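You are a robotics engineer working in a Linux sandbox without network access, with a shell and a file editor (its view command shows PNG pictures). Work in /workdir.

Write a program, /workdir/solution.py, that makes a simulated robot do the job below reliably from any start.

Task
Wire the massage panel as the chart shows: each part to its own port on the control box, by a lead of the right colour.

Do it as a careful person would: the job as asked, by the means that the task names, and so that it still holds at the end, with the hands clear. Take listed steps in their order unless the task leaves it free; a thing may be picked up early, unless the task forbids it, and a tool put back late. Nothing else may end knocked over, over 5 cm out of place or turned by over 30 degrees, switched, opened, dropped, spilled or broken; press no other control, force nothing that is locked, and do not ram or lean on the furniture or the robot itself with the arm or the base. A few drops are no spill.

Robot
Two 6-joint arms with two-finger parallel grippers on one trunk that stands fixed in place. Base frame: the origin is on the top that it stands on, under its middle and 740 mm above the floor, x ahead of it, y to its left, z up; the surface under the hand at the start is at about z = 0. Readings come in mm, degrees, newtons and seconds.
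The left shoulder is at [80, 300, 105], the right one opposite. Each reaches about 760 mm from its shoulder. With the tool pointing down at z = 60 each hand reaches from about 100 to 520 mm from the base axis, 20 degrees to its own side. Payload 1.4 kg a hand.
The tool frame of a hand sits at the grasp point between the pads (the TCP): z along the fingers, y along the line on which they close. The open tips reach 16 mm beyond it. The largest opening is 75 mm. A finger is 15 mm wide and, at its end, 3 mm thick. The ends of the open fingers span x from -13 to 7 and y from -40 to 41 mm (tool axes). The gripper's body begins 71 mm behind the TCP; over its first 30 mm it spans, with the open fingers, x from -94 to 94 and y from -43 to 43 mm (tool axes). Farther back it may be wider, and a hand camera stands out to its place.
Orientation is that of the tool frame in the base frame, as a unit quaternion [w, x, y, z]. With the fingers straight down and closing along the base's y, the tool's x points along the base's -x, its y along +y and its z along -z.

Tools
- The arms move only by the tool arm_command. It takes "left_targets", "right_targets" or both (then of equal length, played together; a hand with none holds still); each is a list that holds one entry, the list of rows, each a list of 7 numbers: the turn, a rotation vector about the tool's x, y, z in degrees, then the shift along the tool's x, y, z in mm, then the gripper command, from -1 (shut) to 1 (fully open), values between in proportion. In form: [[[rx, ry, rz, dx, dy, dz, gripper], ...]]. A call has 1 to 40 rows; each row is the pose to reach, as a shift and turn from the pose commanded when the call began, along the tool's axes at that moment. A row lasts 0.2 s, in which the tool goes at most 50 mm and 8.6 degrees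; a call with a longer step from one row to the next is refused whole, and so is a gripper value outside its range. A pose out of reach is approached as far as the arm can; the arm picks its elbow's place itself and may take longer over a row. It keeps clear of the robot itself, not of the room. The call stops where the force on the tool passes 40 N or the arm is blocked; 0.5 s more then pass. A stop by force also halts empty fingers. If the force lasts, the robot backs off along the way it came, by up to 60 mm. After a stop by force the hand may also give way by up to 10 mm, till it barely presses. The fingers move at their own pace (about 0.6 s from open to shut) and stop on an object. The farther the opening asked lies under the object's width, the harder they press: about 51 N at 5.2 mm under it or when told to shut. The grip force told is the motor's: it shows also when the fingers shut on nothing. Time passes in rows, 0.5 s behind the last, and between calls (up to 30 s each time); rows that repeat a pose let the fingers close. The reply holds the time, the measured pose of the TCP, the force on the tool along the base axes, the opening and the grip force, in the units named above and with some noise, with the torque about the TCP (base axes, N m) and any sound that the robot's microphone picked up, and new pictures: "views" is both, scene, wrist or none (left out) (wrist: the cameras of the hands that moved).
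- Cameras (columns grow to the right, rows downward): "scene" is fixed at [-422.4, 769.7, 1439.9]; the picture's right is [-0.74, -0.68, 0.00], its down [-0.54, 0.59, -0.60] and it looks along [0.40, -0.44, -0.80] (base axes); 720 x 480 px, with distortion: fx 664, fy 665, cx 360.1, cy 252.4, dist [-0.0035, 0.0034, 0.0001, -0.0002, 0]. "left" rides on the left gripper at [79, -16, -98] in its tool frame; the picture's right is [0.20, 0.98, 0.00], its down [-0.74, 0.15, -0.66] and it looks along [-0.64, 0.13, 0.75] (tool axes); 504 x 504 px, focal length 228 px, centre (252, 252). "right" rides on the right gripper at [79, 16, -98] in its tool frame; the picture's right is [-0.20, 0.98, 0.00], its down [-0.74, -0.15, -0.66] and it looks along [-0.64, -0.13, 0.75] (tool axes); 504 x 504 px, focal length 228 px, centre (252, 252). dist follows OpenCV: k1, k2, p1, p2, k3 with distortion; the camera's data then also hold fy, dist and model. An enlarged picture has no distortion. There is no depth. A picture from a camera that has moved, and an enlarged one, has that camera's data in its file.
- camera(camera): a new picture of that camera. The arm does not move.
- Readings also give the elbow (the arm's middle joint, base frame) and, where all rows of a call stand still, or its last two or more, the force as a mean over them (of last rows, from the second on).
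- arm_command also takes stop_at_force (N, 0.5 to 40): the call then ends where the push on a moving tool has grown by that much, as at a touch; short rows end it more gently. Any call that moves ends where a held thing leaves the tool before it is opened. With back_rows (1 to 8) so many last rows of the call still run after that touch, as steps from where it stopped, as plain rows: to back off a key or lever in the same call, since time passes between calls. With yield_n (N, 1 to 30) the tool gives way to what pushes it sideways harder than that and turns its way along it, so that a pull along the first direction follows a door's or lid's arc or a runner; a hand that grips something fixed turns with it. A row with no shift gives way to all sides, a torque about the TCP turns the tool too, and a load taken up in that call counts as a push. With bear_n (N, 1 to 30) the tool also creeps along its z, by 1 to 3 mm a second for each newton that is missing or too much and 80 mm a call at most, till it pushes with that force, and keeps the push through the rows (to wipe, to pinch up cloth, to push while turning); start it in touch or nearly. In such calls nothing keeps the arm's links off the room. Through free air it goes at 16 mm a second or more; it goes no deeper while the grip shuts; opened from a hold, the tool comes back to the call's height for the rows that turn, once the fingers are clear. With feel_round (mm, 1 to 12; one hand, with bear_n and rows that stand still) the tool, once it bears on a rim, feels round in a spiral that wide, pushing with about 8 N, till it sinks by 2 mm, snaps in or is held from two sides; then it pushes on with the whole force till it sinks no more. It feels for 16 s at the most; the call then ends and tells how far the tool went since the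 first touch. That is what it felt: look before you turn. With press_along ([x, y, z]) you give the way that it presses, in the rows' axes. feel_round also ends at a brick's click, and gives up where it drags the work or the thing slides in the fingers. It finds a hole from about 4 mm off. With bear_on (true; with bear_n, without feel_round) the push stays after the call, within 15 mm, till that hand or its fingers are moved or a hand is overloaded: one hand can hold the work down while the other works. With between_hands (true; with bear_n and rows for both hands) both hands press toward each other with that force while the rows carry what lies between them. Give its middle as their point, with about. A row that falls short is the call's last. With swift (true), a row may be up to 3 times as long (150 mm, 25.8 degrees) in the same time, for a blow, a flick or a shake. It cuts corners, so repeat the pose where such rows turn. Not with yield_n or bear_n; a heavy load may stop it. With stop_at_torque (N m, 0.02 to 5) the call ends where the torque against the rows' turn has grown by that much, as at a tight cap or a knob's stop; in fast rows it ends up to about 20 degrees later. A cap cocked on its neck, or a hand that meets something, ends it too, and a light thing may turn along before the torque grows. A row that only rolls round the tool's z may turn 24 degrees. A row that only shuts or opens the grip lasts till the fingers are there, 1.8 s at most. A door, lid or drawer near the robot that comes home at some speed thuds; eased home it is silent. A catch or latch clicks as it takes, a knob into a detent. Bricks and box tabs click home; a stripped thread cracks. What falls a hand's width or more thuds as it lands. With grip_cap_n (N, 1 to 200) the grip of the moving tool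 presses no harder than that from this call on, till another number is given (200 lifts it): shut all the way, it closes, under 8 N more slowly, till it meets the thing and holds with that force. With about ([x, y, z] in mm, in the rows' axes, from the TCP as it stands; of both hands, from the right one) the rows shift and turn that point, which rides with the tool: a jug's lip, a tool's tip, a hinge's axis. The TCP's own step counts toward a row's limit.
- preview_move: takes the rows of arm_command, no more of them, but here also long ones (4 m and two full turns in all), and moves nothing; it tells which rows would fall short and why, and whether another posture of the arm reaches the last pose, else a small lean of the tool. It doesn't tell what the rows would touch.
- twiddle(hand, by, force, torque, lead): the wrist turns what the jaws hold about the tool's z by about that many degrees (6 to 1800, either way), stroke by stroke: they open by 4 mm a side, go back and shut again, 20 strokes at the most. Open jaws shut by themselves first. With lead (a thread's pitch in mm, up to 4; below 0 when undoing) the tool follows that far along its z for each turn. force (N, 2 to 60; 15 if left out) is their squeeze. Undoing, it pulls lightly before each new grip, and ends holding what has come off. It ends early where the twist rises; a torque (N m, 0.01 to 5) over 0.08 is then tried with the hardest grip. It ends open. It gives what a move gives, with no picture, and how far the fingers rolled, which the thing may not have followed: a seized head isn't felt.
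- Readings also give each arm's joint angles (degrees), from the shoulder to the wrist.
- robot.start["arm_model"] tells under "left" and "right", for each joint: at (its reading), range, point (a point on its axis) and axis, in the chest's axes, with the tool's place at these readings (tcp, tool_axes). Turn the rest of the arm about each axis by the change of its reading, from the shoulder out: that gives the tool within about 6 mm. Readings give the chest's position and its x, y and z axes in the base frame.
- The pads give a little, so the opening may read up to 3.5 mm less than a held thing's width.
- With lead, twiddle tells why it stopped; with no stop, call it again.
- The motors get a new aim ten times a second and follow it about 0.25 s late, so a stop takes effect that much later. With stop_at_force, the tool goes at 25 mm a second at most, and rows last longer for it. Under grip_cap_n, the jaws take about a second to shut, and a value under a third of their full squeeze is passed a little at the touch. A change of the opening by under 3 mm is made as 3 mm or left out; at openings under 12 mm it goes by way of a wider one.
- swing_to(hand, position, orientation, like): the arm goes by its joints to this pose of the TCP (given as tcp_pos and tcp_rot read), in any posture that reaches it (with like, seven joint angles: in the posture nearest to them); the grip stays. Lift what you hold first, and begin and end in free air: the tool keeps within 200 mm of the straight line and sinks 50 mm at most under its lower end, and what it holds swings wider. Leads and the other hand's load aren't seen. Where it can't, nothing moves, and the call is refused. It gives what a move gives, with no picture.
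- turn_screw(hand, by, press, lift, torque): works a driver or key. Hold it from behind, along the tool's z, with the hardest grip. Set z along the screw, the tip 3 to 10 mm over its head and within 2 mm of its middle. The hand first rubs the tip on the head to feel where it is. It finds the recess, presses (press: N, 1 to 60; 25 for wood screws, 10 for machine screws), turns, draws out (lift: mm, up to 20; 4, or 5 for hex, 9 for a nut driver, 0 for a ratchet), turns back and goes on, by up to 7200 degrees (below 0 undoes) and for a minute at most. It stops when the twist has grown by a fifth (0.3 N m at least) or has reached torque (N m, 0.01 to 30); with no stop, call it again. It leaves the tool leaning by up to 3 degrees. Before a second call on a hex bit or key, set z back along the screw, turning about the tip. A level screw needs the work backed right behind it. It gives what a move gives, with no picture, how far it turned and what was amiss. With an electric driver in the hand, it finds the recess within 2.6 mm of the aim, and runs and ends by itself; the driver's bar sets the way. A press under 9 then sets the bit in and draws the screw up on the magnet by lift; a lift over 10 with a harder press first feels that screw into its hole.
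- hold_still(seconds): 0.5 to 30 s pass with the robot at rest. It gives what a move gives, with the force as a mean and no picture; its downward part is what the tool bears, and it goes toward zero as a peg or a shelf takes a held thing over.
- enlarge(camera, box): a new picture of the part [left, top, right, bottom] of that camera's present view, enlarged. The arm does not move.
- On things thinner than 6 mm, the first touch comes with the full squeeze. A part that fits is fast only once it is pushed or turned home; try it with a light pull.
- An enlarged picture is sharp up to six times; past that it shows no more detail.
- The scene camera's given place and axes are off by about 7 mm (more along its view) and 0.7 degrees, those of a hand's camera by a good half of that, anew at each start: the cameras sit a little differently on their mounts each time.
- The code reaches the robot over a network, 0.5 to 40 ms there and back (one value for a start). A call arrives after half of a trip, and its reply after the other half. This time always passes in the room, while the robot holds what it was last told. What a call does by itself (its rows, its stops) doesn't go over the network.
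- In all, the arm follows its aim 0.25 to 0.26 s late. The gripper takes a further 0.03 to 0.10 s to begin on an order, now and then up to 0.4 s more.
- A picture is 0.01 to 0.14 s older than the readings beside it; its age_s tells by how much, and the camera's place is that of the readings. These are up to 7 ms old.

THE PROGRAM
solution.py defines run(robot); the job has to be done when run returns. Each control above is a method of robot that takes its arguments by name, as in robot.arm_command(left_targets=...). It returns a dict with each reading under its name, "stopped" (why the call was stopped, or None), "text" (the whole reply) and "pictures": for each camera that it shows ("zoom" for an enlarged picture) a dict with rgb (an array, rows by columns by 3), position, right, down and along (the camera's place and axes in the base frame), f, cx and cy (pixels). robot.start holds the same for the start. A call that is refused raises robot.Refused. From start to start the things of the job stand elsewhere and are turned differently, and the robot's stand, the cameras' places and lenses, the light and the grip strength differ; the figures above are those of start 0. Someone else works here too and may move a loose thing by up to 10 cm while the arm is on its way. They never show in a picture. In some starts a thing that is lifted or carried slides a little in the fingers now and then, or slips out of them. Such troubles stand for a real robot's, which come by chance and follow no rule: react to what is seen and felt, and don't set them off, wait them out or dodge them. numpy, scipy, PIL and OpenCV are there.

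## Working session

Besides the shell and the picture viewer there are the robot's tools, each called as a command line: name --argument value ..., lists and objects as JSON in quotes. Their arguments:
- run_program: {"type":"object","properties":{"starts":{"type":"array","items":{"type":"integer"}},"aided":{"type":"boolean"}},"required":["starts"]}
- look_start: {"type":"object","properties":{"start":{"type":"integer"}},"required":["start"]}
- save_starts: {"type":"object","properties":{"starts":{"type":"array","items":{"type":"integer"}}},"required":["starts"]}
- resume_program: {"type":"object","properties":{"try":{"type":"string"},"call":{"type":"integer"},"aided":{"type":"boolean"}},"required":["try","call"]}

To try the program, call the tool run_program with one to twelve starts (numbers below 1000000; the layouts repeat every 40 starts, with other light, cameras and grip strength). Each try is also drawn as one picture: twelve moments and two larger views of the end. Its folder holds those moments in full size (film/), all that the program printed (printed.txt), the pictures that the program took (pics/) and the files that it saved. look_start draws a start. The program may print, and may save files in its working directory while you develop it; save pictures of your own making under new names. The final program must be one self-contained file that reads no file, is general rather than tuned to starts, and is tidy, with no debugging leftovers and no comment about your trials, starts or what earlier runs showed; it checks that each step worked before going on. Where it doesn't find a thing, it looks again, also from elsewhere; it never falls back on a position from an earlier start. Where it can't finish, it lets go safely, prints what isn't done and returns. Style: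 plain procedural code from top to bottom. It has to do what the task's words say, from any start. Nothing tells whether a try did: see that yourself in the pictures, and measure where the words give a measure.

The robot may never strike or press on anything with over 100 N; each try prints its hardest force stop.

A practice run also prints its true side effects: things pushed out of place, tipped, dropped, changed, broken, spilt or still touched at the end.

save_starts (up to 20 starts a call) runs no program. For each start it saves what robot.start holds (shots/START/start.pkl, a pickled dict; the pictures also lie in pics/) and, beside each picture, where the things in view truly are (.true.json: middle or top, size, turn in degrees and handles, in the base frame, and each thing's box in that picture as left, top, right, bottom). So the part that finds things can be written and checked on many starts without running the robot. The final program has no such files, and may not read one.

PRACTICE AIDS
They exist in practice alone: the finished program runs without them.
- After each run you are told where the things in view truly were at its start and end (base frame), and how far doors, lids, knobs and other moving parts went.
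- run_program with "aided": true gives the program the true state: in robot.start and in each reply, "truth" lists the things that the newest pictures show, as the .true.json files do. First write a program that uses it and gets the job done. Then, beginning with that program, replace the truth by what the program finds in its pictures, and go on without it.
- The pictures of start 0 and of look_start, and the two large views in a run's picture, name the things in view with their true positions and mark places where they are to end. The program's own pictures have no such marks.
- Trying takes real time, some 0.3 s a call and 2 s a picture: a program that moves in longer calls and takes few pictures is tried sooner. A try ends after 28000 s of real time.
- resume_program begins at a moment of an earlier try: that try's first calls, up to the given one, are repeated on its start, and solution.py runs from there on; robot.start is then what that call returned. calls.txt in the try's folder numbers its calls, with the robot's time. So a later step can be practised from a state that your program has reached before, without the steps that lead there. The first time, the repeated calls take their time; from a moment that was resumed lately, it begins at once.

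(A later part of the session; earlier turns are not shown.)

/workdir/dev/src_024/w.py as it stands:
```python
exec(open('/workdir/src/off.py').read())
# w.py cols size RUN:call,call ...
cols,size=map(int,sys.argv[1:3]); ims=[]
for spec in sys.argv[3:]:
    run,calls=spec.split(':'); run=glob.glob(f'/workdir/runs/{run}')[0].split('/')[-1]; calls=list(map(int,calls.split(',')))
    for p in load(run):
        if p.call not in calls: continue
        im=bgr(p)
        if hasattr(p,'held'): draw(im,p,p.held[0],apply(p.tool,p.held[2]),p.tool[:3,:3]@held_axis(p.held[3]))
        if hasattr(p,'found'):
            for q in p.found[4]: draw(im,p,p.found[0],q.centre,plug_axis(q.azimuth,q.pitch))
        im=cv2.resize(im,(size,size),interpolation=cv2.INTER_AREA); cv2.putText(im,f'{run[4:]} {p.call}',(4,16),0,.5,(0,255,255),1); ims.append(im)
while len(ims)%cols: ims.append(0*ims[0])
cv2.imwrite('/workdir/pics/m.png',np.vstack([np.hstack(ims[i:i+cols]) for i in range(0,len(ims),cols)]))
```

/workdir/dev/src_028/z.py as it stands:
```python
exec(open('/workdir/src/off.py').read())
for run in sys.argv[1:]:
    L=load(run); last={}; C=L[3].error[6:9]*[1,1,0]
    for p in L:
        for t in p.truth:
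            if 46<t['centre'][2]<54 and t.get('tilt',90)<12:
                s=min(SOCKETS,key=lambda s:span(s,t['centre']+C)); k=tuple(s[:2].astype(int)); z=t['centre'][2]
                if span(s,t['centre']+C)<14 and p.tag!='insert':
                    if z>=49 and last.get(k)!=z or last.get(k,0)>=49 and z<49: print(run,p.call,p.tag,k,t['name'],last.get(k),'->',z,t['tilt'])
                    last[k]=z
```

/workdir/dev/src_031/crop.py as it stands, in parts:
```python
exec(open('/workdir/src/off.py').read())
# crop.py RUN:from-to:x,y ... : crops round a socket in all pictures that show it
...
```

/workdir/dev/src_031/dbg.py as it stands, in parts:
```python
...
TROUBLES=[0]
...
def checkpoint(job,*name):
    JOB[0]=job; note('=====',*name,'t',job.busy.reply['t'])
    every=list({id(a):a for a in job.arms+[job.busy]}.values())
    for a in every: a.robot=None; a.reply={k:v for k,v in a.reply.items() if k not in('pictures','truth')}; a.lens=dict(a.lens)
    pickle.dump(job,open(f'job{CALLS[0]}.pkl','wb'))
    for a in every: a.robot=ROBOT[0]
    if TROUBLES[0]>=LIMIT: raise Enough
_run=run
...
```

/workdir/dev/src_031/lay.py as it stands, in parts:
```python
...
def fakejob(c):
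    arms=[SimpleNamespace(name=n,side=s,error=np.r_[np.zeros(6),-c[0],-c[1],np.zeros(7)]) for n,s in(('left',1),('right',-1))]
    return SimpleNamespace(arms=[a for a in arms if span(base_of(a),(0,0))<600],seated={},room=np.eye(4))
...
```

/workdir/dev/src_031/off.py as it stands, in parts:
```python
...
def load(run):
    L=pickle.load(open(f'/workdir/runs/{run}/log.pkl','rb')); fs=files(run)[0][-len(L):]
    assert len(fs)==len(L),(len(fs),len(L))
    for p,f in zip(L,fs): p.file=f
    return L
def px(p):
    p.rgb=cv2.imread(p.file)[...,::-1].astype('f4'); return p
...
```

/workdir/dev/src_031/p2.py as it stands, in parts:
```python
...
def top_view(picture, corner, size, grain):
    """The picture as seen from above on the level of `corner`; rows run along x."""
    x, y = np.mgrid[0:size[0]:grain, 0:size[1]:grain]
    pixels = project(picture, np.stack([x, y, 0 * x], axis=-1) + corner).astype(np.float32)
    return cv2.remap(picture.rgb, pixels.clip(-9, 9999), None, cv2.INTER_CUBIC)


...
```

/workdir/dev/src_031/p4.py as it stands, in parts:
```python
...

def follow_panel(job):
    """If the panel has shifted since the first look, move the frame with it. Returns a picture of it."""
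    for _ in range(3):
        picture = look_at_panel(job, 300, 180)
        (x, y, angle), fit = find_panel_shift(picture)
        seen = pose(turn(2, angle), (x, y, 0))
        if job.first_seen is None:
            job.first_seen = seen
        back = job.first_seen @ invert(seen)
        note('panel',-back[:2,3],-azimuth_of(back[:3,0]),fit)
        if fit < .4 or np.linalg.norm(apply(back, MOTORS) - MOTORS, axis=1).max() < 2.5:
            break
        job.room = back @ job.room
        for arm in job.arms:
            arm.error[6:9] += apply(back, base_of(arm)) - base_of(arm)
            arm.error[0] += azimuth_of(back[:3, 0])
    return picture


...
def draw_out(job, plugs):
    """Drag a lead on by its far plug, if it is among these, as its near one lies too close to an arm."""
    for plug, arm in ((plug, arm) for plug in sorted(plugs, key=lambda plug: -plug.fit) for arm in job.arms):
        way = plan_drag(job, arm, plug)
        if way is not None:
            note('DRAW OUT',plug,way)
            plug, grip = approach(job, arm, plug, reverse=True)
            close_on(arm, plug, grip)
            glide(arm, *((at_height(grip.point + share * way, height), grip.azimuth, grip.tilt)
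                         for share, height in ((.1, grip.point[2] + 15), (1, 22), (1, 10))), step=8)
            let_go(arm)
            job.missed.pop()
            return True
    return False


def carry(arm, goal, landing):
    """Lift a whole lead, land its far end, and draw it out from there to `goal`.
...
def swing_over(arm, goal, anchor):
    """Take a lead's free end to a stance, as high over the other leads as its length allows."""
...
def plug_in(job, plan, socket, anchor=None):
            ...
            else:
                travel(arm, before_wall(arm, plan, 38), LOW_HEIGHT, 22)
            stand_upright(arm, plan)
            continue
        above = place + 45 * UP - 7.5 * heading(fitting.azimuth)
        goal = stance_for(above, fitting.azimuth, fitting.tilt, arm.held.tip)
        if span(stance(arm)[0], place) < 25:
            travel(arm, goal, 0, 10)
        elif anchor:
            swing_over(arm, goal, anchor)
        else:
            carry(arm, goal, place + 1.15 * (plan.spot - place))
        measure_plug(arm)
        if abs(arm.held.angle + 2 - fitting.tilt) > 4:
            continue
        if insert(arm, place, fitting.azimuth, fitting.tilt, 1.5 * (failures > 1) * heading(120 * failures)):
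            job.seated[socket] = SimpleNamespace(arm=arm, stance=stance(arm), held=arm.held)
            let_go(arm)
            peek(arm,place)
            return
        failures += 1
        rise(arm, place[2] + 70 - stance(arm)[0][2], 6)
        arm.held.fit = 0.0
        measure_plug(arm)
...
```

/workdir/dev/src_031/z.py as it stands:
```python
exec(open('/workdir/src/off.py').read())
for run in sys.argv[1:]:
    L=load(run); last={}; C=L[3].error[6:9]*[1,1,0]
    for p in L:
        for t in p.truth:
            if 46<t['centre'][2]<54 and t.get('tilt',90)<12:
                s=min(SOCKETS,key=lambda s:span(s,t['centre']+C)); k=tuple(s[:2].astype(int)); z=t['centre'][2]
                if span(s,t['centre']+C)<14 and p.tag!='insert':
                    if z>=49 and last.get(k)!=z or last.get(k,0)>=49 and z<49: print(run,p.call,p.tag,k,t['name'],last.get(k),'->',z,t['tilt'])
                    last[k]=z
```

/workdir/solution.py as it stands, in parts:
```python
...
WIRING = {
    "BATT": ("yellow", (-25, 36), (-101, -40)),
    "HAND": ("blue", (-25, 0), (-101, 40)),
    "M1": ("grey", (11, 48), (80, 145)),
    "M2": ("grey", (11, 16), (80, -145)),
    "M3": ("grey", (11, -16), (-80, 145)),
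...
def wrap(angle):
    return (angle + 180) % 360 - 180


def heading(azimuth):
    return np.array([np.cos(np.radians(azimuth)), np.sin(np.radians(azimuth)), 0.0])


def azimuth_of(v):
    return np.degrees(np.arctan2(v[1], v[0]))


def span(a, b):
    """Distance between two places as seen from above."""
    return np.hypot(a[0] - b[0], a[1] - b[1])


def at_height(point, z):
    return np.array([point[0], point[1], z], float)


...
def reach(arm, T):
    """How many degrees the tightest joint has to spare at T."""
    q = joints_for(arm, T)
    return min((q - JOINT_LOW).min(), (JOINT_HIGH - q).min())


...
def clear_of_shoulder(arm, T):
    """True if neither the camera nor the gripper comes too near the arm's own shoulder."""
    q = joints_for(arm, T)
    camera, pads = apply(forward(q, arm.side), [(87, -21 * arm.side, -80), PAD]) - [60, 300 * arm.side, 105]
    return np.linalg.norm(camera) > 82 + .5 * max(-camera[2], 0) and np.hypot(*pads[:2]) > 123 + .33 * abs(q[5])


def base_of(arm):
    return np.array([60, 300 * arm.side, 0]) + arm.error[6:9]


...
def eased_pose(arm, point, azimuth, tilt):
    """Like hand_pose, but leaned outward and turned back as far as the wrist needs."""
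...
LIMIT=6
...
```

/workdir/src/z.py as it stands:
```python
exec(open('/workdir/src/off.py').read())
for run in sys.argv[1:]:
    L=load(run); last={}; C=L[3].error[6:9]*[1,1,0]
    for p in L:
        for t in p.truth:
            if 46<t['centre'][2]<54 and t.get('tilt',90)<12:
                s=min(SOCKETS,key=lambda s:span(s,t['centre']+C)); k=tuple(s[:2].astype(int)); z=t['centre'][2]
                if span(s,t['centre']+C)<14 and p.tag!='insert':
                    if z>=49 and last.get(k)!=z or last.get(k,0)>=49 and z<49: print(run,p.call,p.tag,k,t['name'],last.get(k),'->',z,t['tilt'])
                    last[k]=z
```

View /workdir/runs/031_start23/film.png

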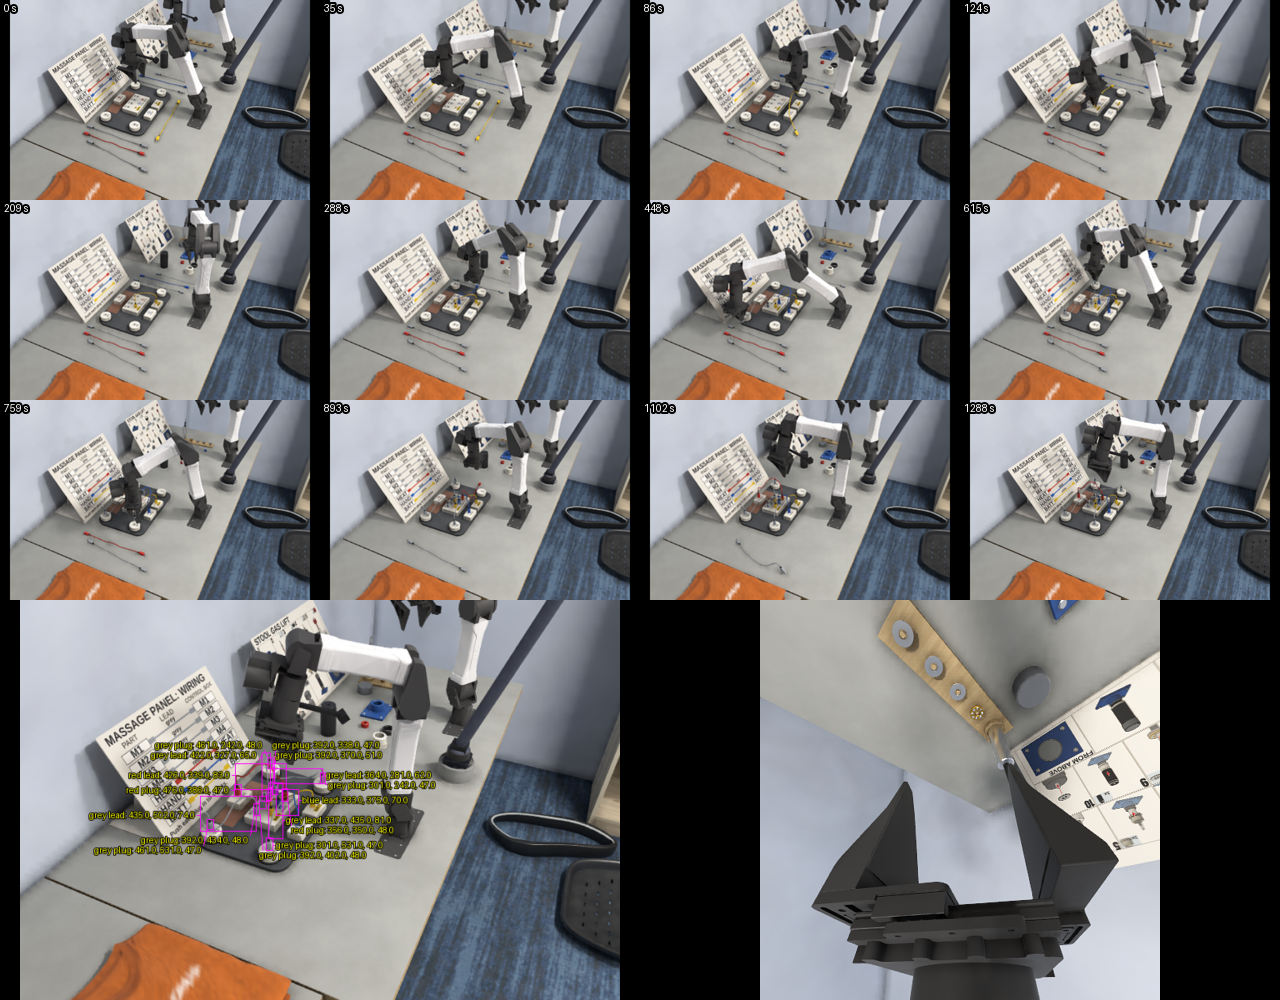

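```bash
cd /workdir/src; python3 w.py 4 340 031_start23:497,500,503,513,564 031_start59:500,503,506,509,512,521,570
```

```text
(no output)
```

View /workdir/pics/m.png

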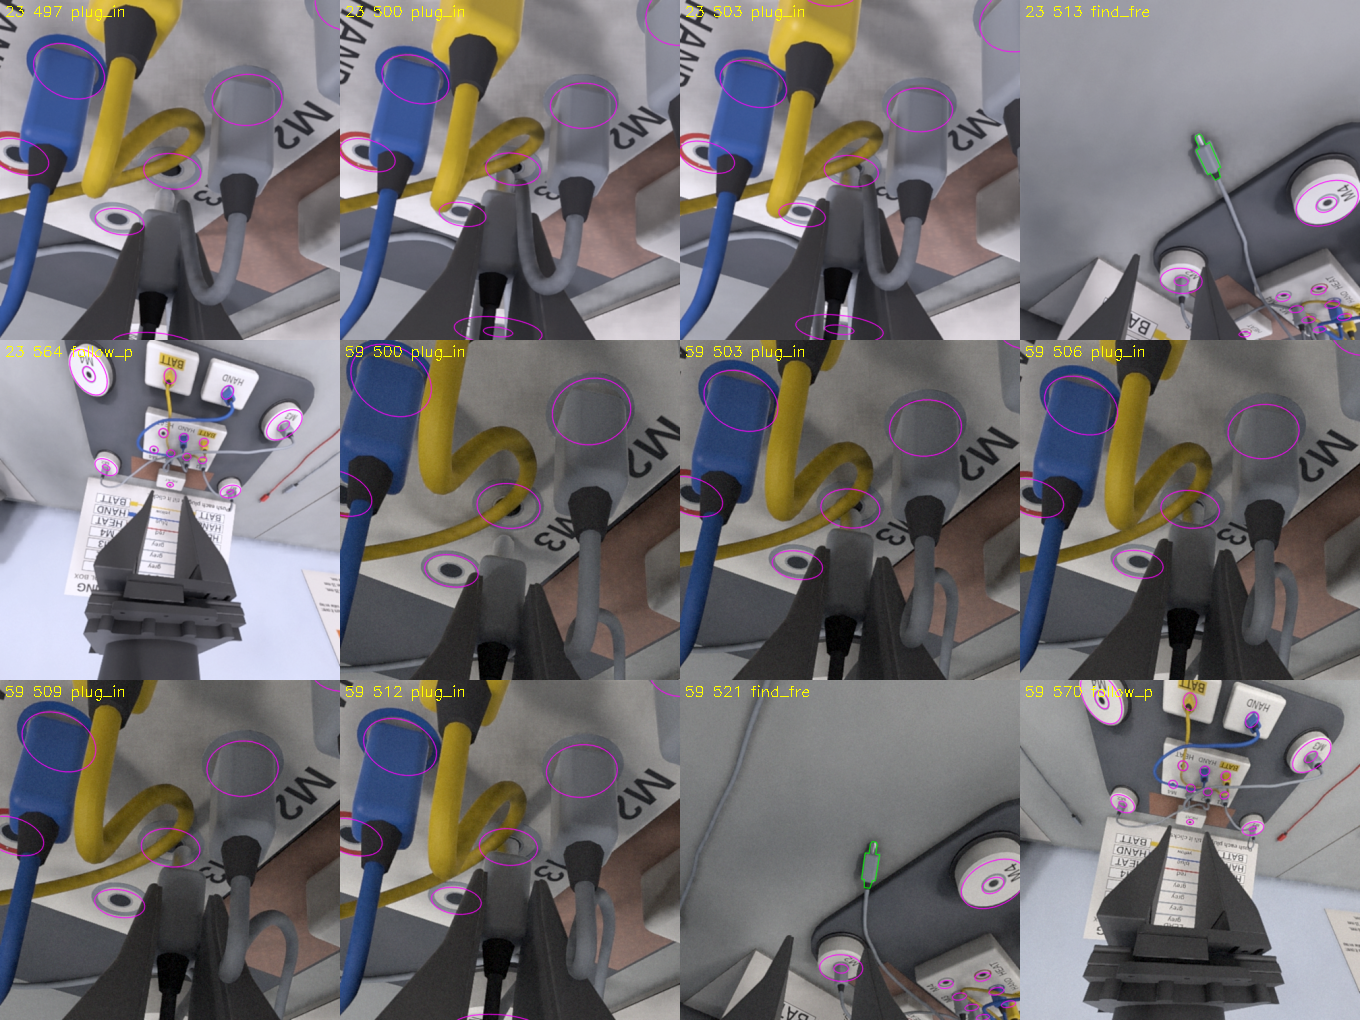

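```bash
cd /workdir/src; python3 z.py $(ls /workdir/runs | grep "^02[78]\|^03[01]") 2>&1 | sed 's/np.int64//g'; python3 w.py 4 340 $(for s in 12 7 9 10 85 120 21 29 22 11 23 59; do r=031_start$s; c=$(grep -m1 "===== M3 0" /workdir/runs/$r/notes.txt | cut -d' ' -f1); h=$(awk -v c=$c '$1>c && $2=="hop" {print $1; exit}' /workdir/runs/$r/notes.txt); echo $r:$h; done)
```

```text
028_start43 881 look_for ((-25), (-36)) red plug None -> 49.0 3
028_start46 893 see_held_plug ((80), (145)) grey plug 47.0 -> 51.0 5
028_start46 893 see_held_plug ((-80), (145)) grey plug 47.0 -> 50.0 5
028_start46 895 see_held_plug ((-80), (145)) grey plug 50.0 -> 47.0 1
028_start59 637 look_for ((11), (-48)) grey plug None -> 50.0 3
031_start10 839 look_for ((95), (0)) red plug 48.0 -> 49.0 1
031_start23 513 look_for ((11), (-16)) grey plug None -> 50.0 3
031_start23 663 see_held_plug ((11), (-16)) grey plug 50.0 -> 51.0 2
031_start59 521 look_for ((11), (-16)) grey plug None -> 50.0 2
```

View /workdir/pics/m.png

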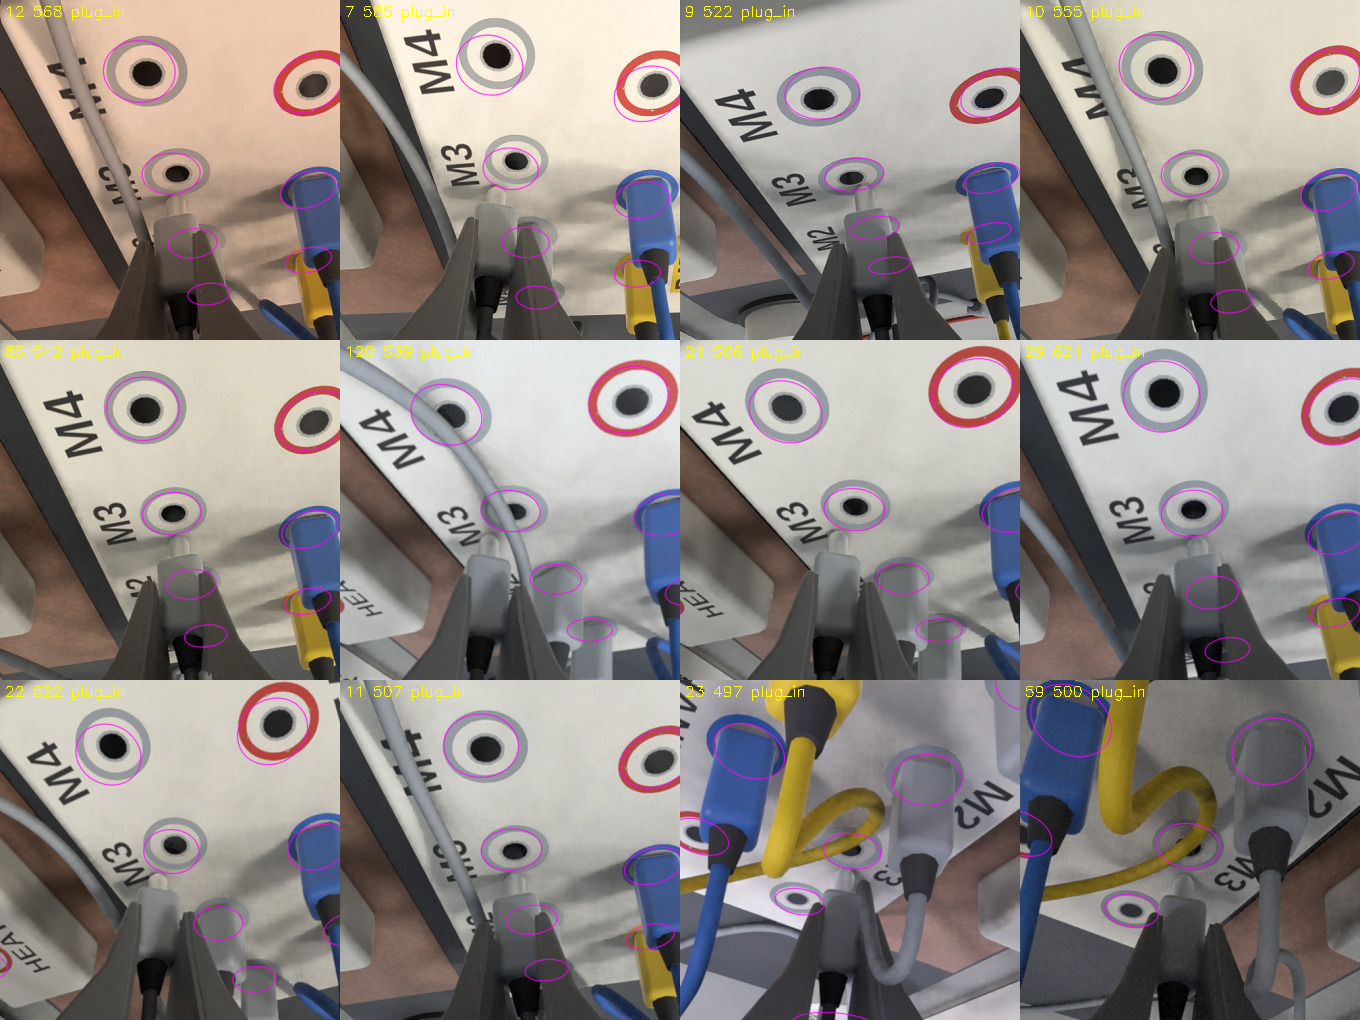

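```bash
cd /workdir/src; hp(){ c=$(grep -m1 "===== $2 0" /workdir/runs/$1/notes.txt | cut -d' ' -f1); h=$(awk -v c=$c '$1>c && $2=="hop" {print $1; exit}' /workdir/runs/$1/notes.txt); echo $1:$h; }; pn(){ c=$(grep -m1 "===== $2 0" /workdir/runs/$1/notes.txt | cut -d' ' -f1); echo $1:$c; }; python3 w.py 4 340 $(hp 031_start23 HAND) $(hp 031_start59 HAND) $(hp 028_start23 HAND) $(hp 028_start59 HAND) $(hp 031_start12 HAND) $(hp 031_start9 HAND) $(hp 028_start59 M4) $(hp 028_start43 HEAT) $(pn 031_start23 HAND) $(pn 028_start23 HAND) $(pn 031_start12 HAND) $(pn 031_start9 HAND)
```

```text
(no output)
```

View /workdir/pics/m.png

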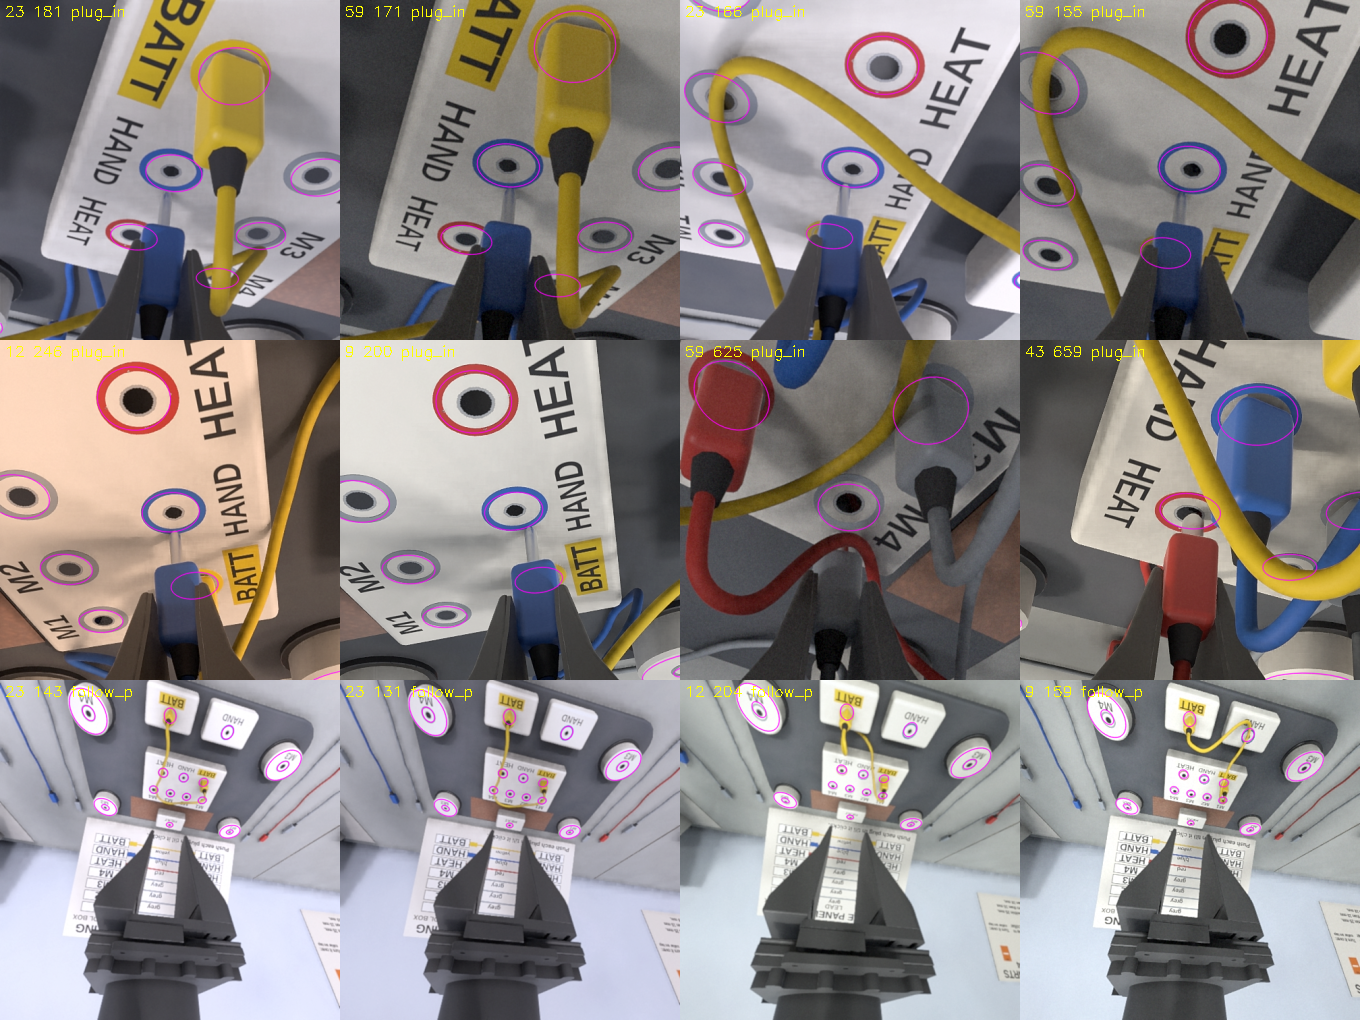

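```bash
cd /workdir/src; pn(){ c=$(grep -m1 "===== $2 0" /workdir/runs/$1/notes.txt | cut -d' ' -f1); echo $1:$c; }; R="031_start12 031_start7 031_start9 031_start10 031_start85 031_start120 031_start21 031_start29 031_start22 031_start11 031_start23 031_start59 028_start43 028_start46 030_start8"; cat > top.py <<'E'
exec(open('/workdir/src/off.py').read())
# top.py cols RUN:call ...  top views of the panel
cols=int(sys.argv[1]); ims=[]
for spec in sys.argv[2:]:
    run,c=spec.split(':'); p=[p for p in load(run) if p.by=='follow_panel' and p.call<=int(c)][-1]; px(p)
    im=top_view(p,np.array([-150,-135,50.]),(270,270),1)[::-1,::-1,::-1].clip(0,255); im=np.ascontiguousarray((255*(im/255)**.8).astype('u1'))
    cv2.putText(im,f'{run[:3]} {run[9:]} {p.call}',(4,16),0,.5,(0,255,255),1); ims.append(im)
while len(ims)%cols: ims.append(0*ims[0])
cv2.imwrite('/workdir/pics/m.png',np.vstack([np.hstack(ims[i:i+cols]) for i in range(0,len(ims),cols)]))
E
python3 top.py 5 $(for r in $R; do pn $r HAND; done); for r in $R; do c=$(grep -m1 "===== HAND 0" /workdir/runs/$r/notes.txt | cut -d' ' -f1); echo "$r: $(awk -v c=$c '$1<c' /workdir/runs/$r/notes.txt | grep ' pick \| fitting {\| free ' | sed -E 's/ pick \{centre=\(([^ ]*) ([^ ]*) [^)]*\) azimuth=([^ ]*).*/ P(\1,\2)\3/; s/ +fitting \{cost=[^ ]* azimuth=([^ ]*).*/ F\1/; s/ free .*\} (left|right) \{wall=\[\(([^ ]*) ([^ ]*) [^)]*\) ([0-9]*).*/ \1 W(\2,\3)\4/' | cut -d' ' -f2- | tr '\n' ' ')"; done
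```

```text
031_start12: P(-205.2,117.0)102.3 F90 right W(-80.0,-122.0)270 P(-29.2,-165.1)296.4 right W(-80.0,-122.0)270 P(-23.7,-172.9)314.4 F-135.0 
031_start7: P(-160.5,78.2)69.4 F90 right W(-80.0,-122.0)270 P(-59.4,-194.5)264.9 F-135.0 
031_start9: P(-230.7,139.9)97.3 F90 right W(-80.0,-122.0)270 P(-41.6,-159.8)316.3 F-135.0 
031_start10: P(-146.9,102.1)70.5 F90 right W(-80.0,-122.0)270 P(-43.5,-166.4)312.1 F-135.0 
031_start85: P(-207.6,142.1)95.0 F90 right W(-80.0,-122.0)270 P(-38.3,-165.2)311.8 F-135.0 
031_start120: P(-253.2,131.8)104.7 F90 right W(-80.0,-122.0)270 P(-40.8,-201.4)270.9 F-135.0 
031_start21: P(-208.1,166.2)96.9 F90 right W(-80.0,-122.0)270 P(-28.2,-166.5)296.3 F-135.0 
031_start29: P(-156.1,-110.3)265.5 F-90 left W(-80.0,122.0)90 P(-46.4,233.4)38.5 F-135.0 
031_start22: P(-153.7,71.4)74.7 F90 right W(-80.0,-122.0)270 P(-27.9,-165.8)293.9 F-135.0 
031_start11: P(-166.2,121.8)75.0 F90 right W(-80.0,-122.0)270 P(-25.2,-150.1)306.1 F-135.0 
031_start23: P(-187.6,-131.3)273.7 F90 left W(-80.0,-122.0)270 P(-1.3,-193.0)267.8 F-135.0 
031_start59: P(-156.2,-152.3)268.9 F100 left W(-74.0,-122.8)255 P(2.2,-159.9)237.7 F-135.0 
028_start43: P(-178.7,130.8)80.4 F90 right W(-80.0,-122.0)270 P(-41.6,-161.8)316.4 F-135.0 
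028_start46: P(-225.2,155.5)93.6 F90 right W(-80.0,-122.0)270 P(-28.1,-165.8)299.8 F-135.0 F-135.0 
030_start8: P(-166.0,121.0)74.9 F90 right W(-80.0,-122.0)270 P(-27.5,-164.6)295.5 F-135.0 
```

View /workdir/pics/m.png

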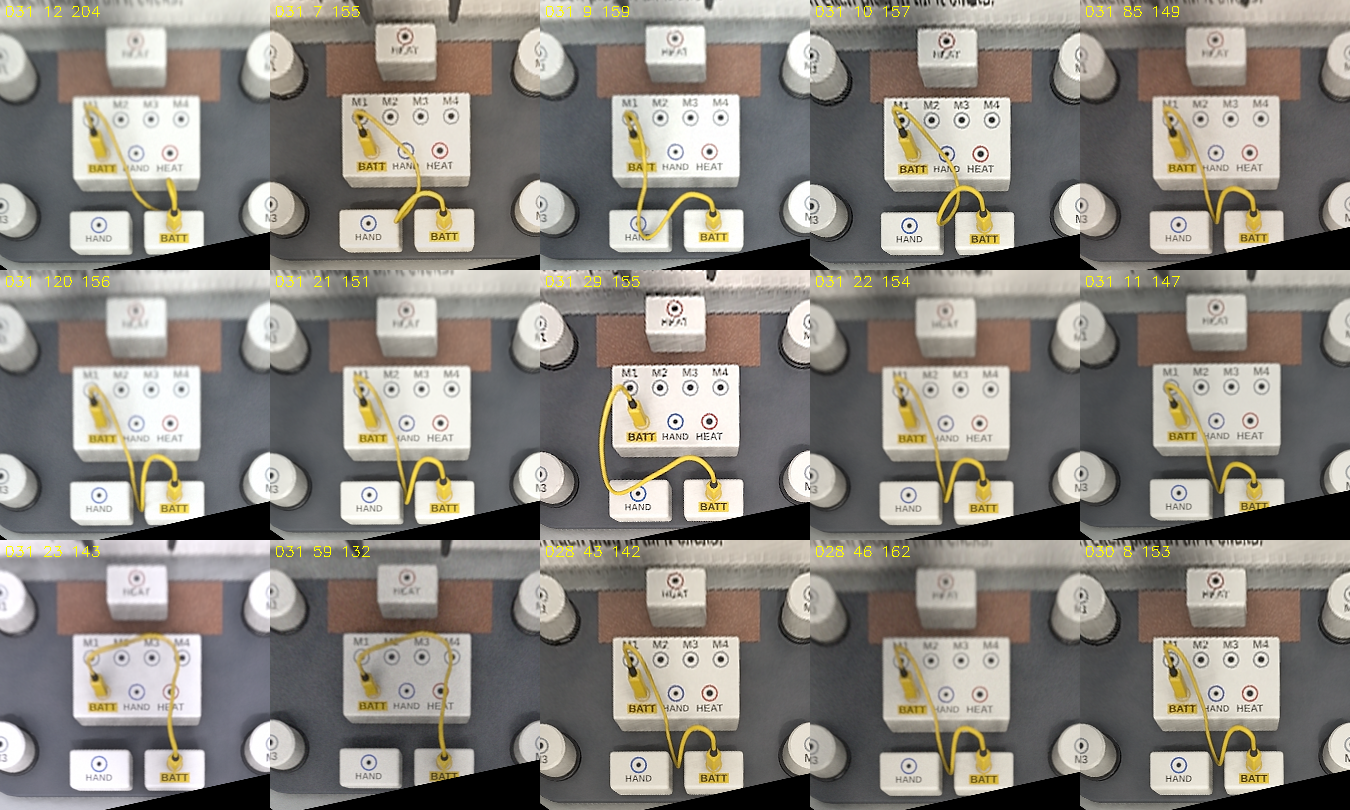

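```bash
cd /workdir/src; python3 - <<'E'
def sub(s,a,b):
    assert s.count(a)==1,(s.count(a),a)
    return s.replace(a,b)
s=open('p4.py').read()
s=sub(s,'''        elif anchor:
            swing_over(arm, goal, anchor)
        else:
            carry(arm, goal, place + 1.15''','''        elif anchor:
            if span(socket, anchor) < 110:
                # With so much slack, draw the lead off the box first, so that it covers no port.
                outward = heading(180 + SHARE * wrap(azimuth_of(np.subtract(socket, anchor)) - 180))
                swing_over(arm, (at_height(anchor, goal[0][2]) + 175 * outward, *goal[1:]), anchor)
            swing_over(arm, goal, anchor)
        else:
            carry(arm, goal, place + 1.15''')
s=sub(s,"for plug, arm in ((plug, arm) for plug in sorted(plugs, key=lambda plug: -plug.fit) for arm in job.arms):",
"""pairs = [(plug, arm) for plug in plugs for arm in job.arms]
    for plug, arm in sorted(pairs, key=lambda pair: -span(pair[0].centre, base_of(pair[1])) - 100 * pair[0].fit):""")
open('p4.py','w').write(s)
s=open('dbg.py').read()
s=s.replace("    if TROUBLES[0]>=LIMIT: raise Enough","    if TROUBLES[0]>=LIMIT or name[0]==UPTO: raise Enough")
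open('dbg.py','w').write(s)
E
echo 'echo "UPTO='"'"'${UPTO:-}'"'"'" >> ../solution.py' >> mk; UPTO=M1 LIMIT=6 ./mk 0; echo "import random; SHARE=random.SystemRandom().choice([1.,.55]); note('SHARE',SHARE)" >> ../solution.py; tail -5 ../solution.py; cat > /tmp/a.py <<'E'
exec(open('/workdir/src/lay.py').read().split("if __name__")[0])
for c in ((381,33),(416,68),(416,-3),(381,386)):
  job=fakejob(c)
  for n,az in (('BATT',225),('HAND',152)):
    _,a,b=WIRING[n]
    for sh in (1,.55):
        P=at_height(a,108)+175*heading(180+sh*wrap(az-180)); print(c,n,sh,P,[(round(reach(arm,eased_pose(arm,P,az,17))),clear_of_shoulder(arm,eased_pose(arm,P,az,17))) for arm in job.arms])
E
python3 /tmp/a.py
```

```text
RESUME=None
LIMIT=6
UNPLUG=''.split()
UPTO='M1'
import random; SHARE=random.SystemRandom().choice([1.,.55]); note('SHARE',SHARE)
(381, 33) BATT 1 [-148.74  -87.74  108.  ] [(3, np.True_), (31, np.True_)]
(381, 33) BATT 0.55 [-183.93  -37.27  108.  ] [(4, np.True_), (29, np.True_)]
(381, 33) HAND 1 [-179.52   82.16  108.  ] [(27, np.True_), (3, np.True_)]
(381, 33) HAND 0.55 [-193.72   46.47  108.  ] [(27, np.True_), (1, np.True_)]
(416, 68) BATT 1 [-148.74  -87.74  108.  ] [(3, np.True_), (30, np.True_)]
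(416, 68) BATT 0.55 [-183.93  -37.27  108.  ] [(7, np.True_), (28, np.True_)]
(416, 68) HAND 1 [-179.52   82.16  108.  ] [(28, np.True_), (3, np.True_)]
(416, 68) HAND 0.55 [-193.72   46.47  108.  ] [(28, np.True_), (2, np.True_)]
(416, -3) BATT 1 [-148.74  -87.74  108.  ] [(2, np.True_), (31, np.True_)]
(416, -3) BATT 0.55 [-183.93  -37.27  108.  ] [(3, np.True_), (30, np.True_)]
(416, -3) HAND 1 [-179.52   82.16  108.  ] [(29, np.True_), (3, np.True_)]
(416, -3) HAND 0.55 [-193.72   46.47  108.  ] [(28, np.True_), (6, np.True_)]
(381, 386) BATT 1 [-148.74  -87.74  108.  ] [(18, np.True_)]
(381, 386) BATT 0.55 [-183.93  -37.27  108.  ] [(18, np.True_)]
(381, 386) HAND 1 [-179.52   82.16  108.  ] [(14, np.True_)]
(381, 386) HAND 0.55 [-193.72   46.47  108.  ] [(13, np.True_)]
```

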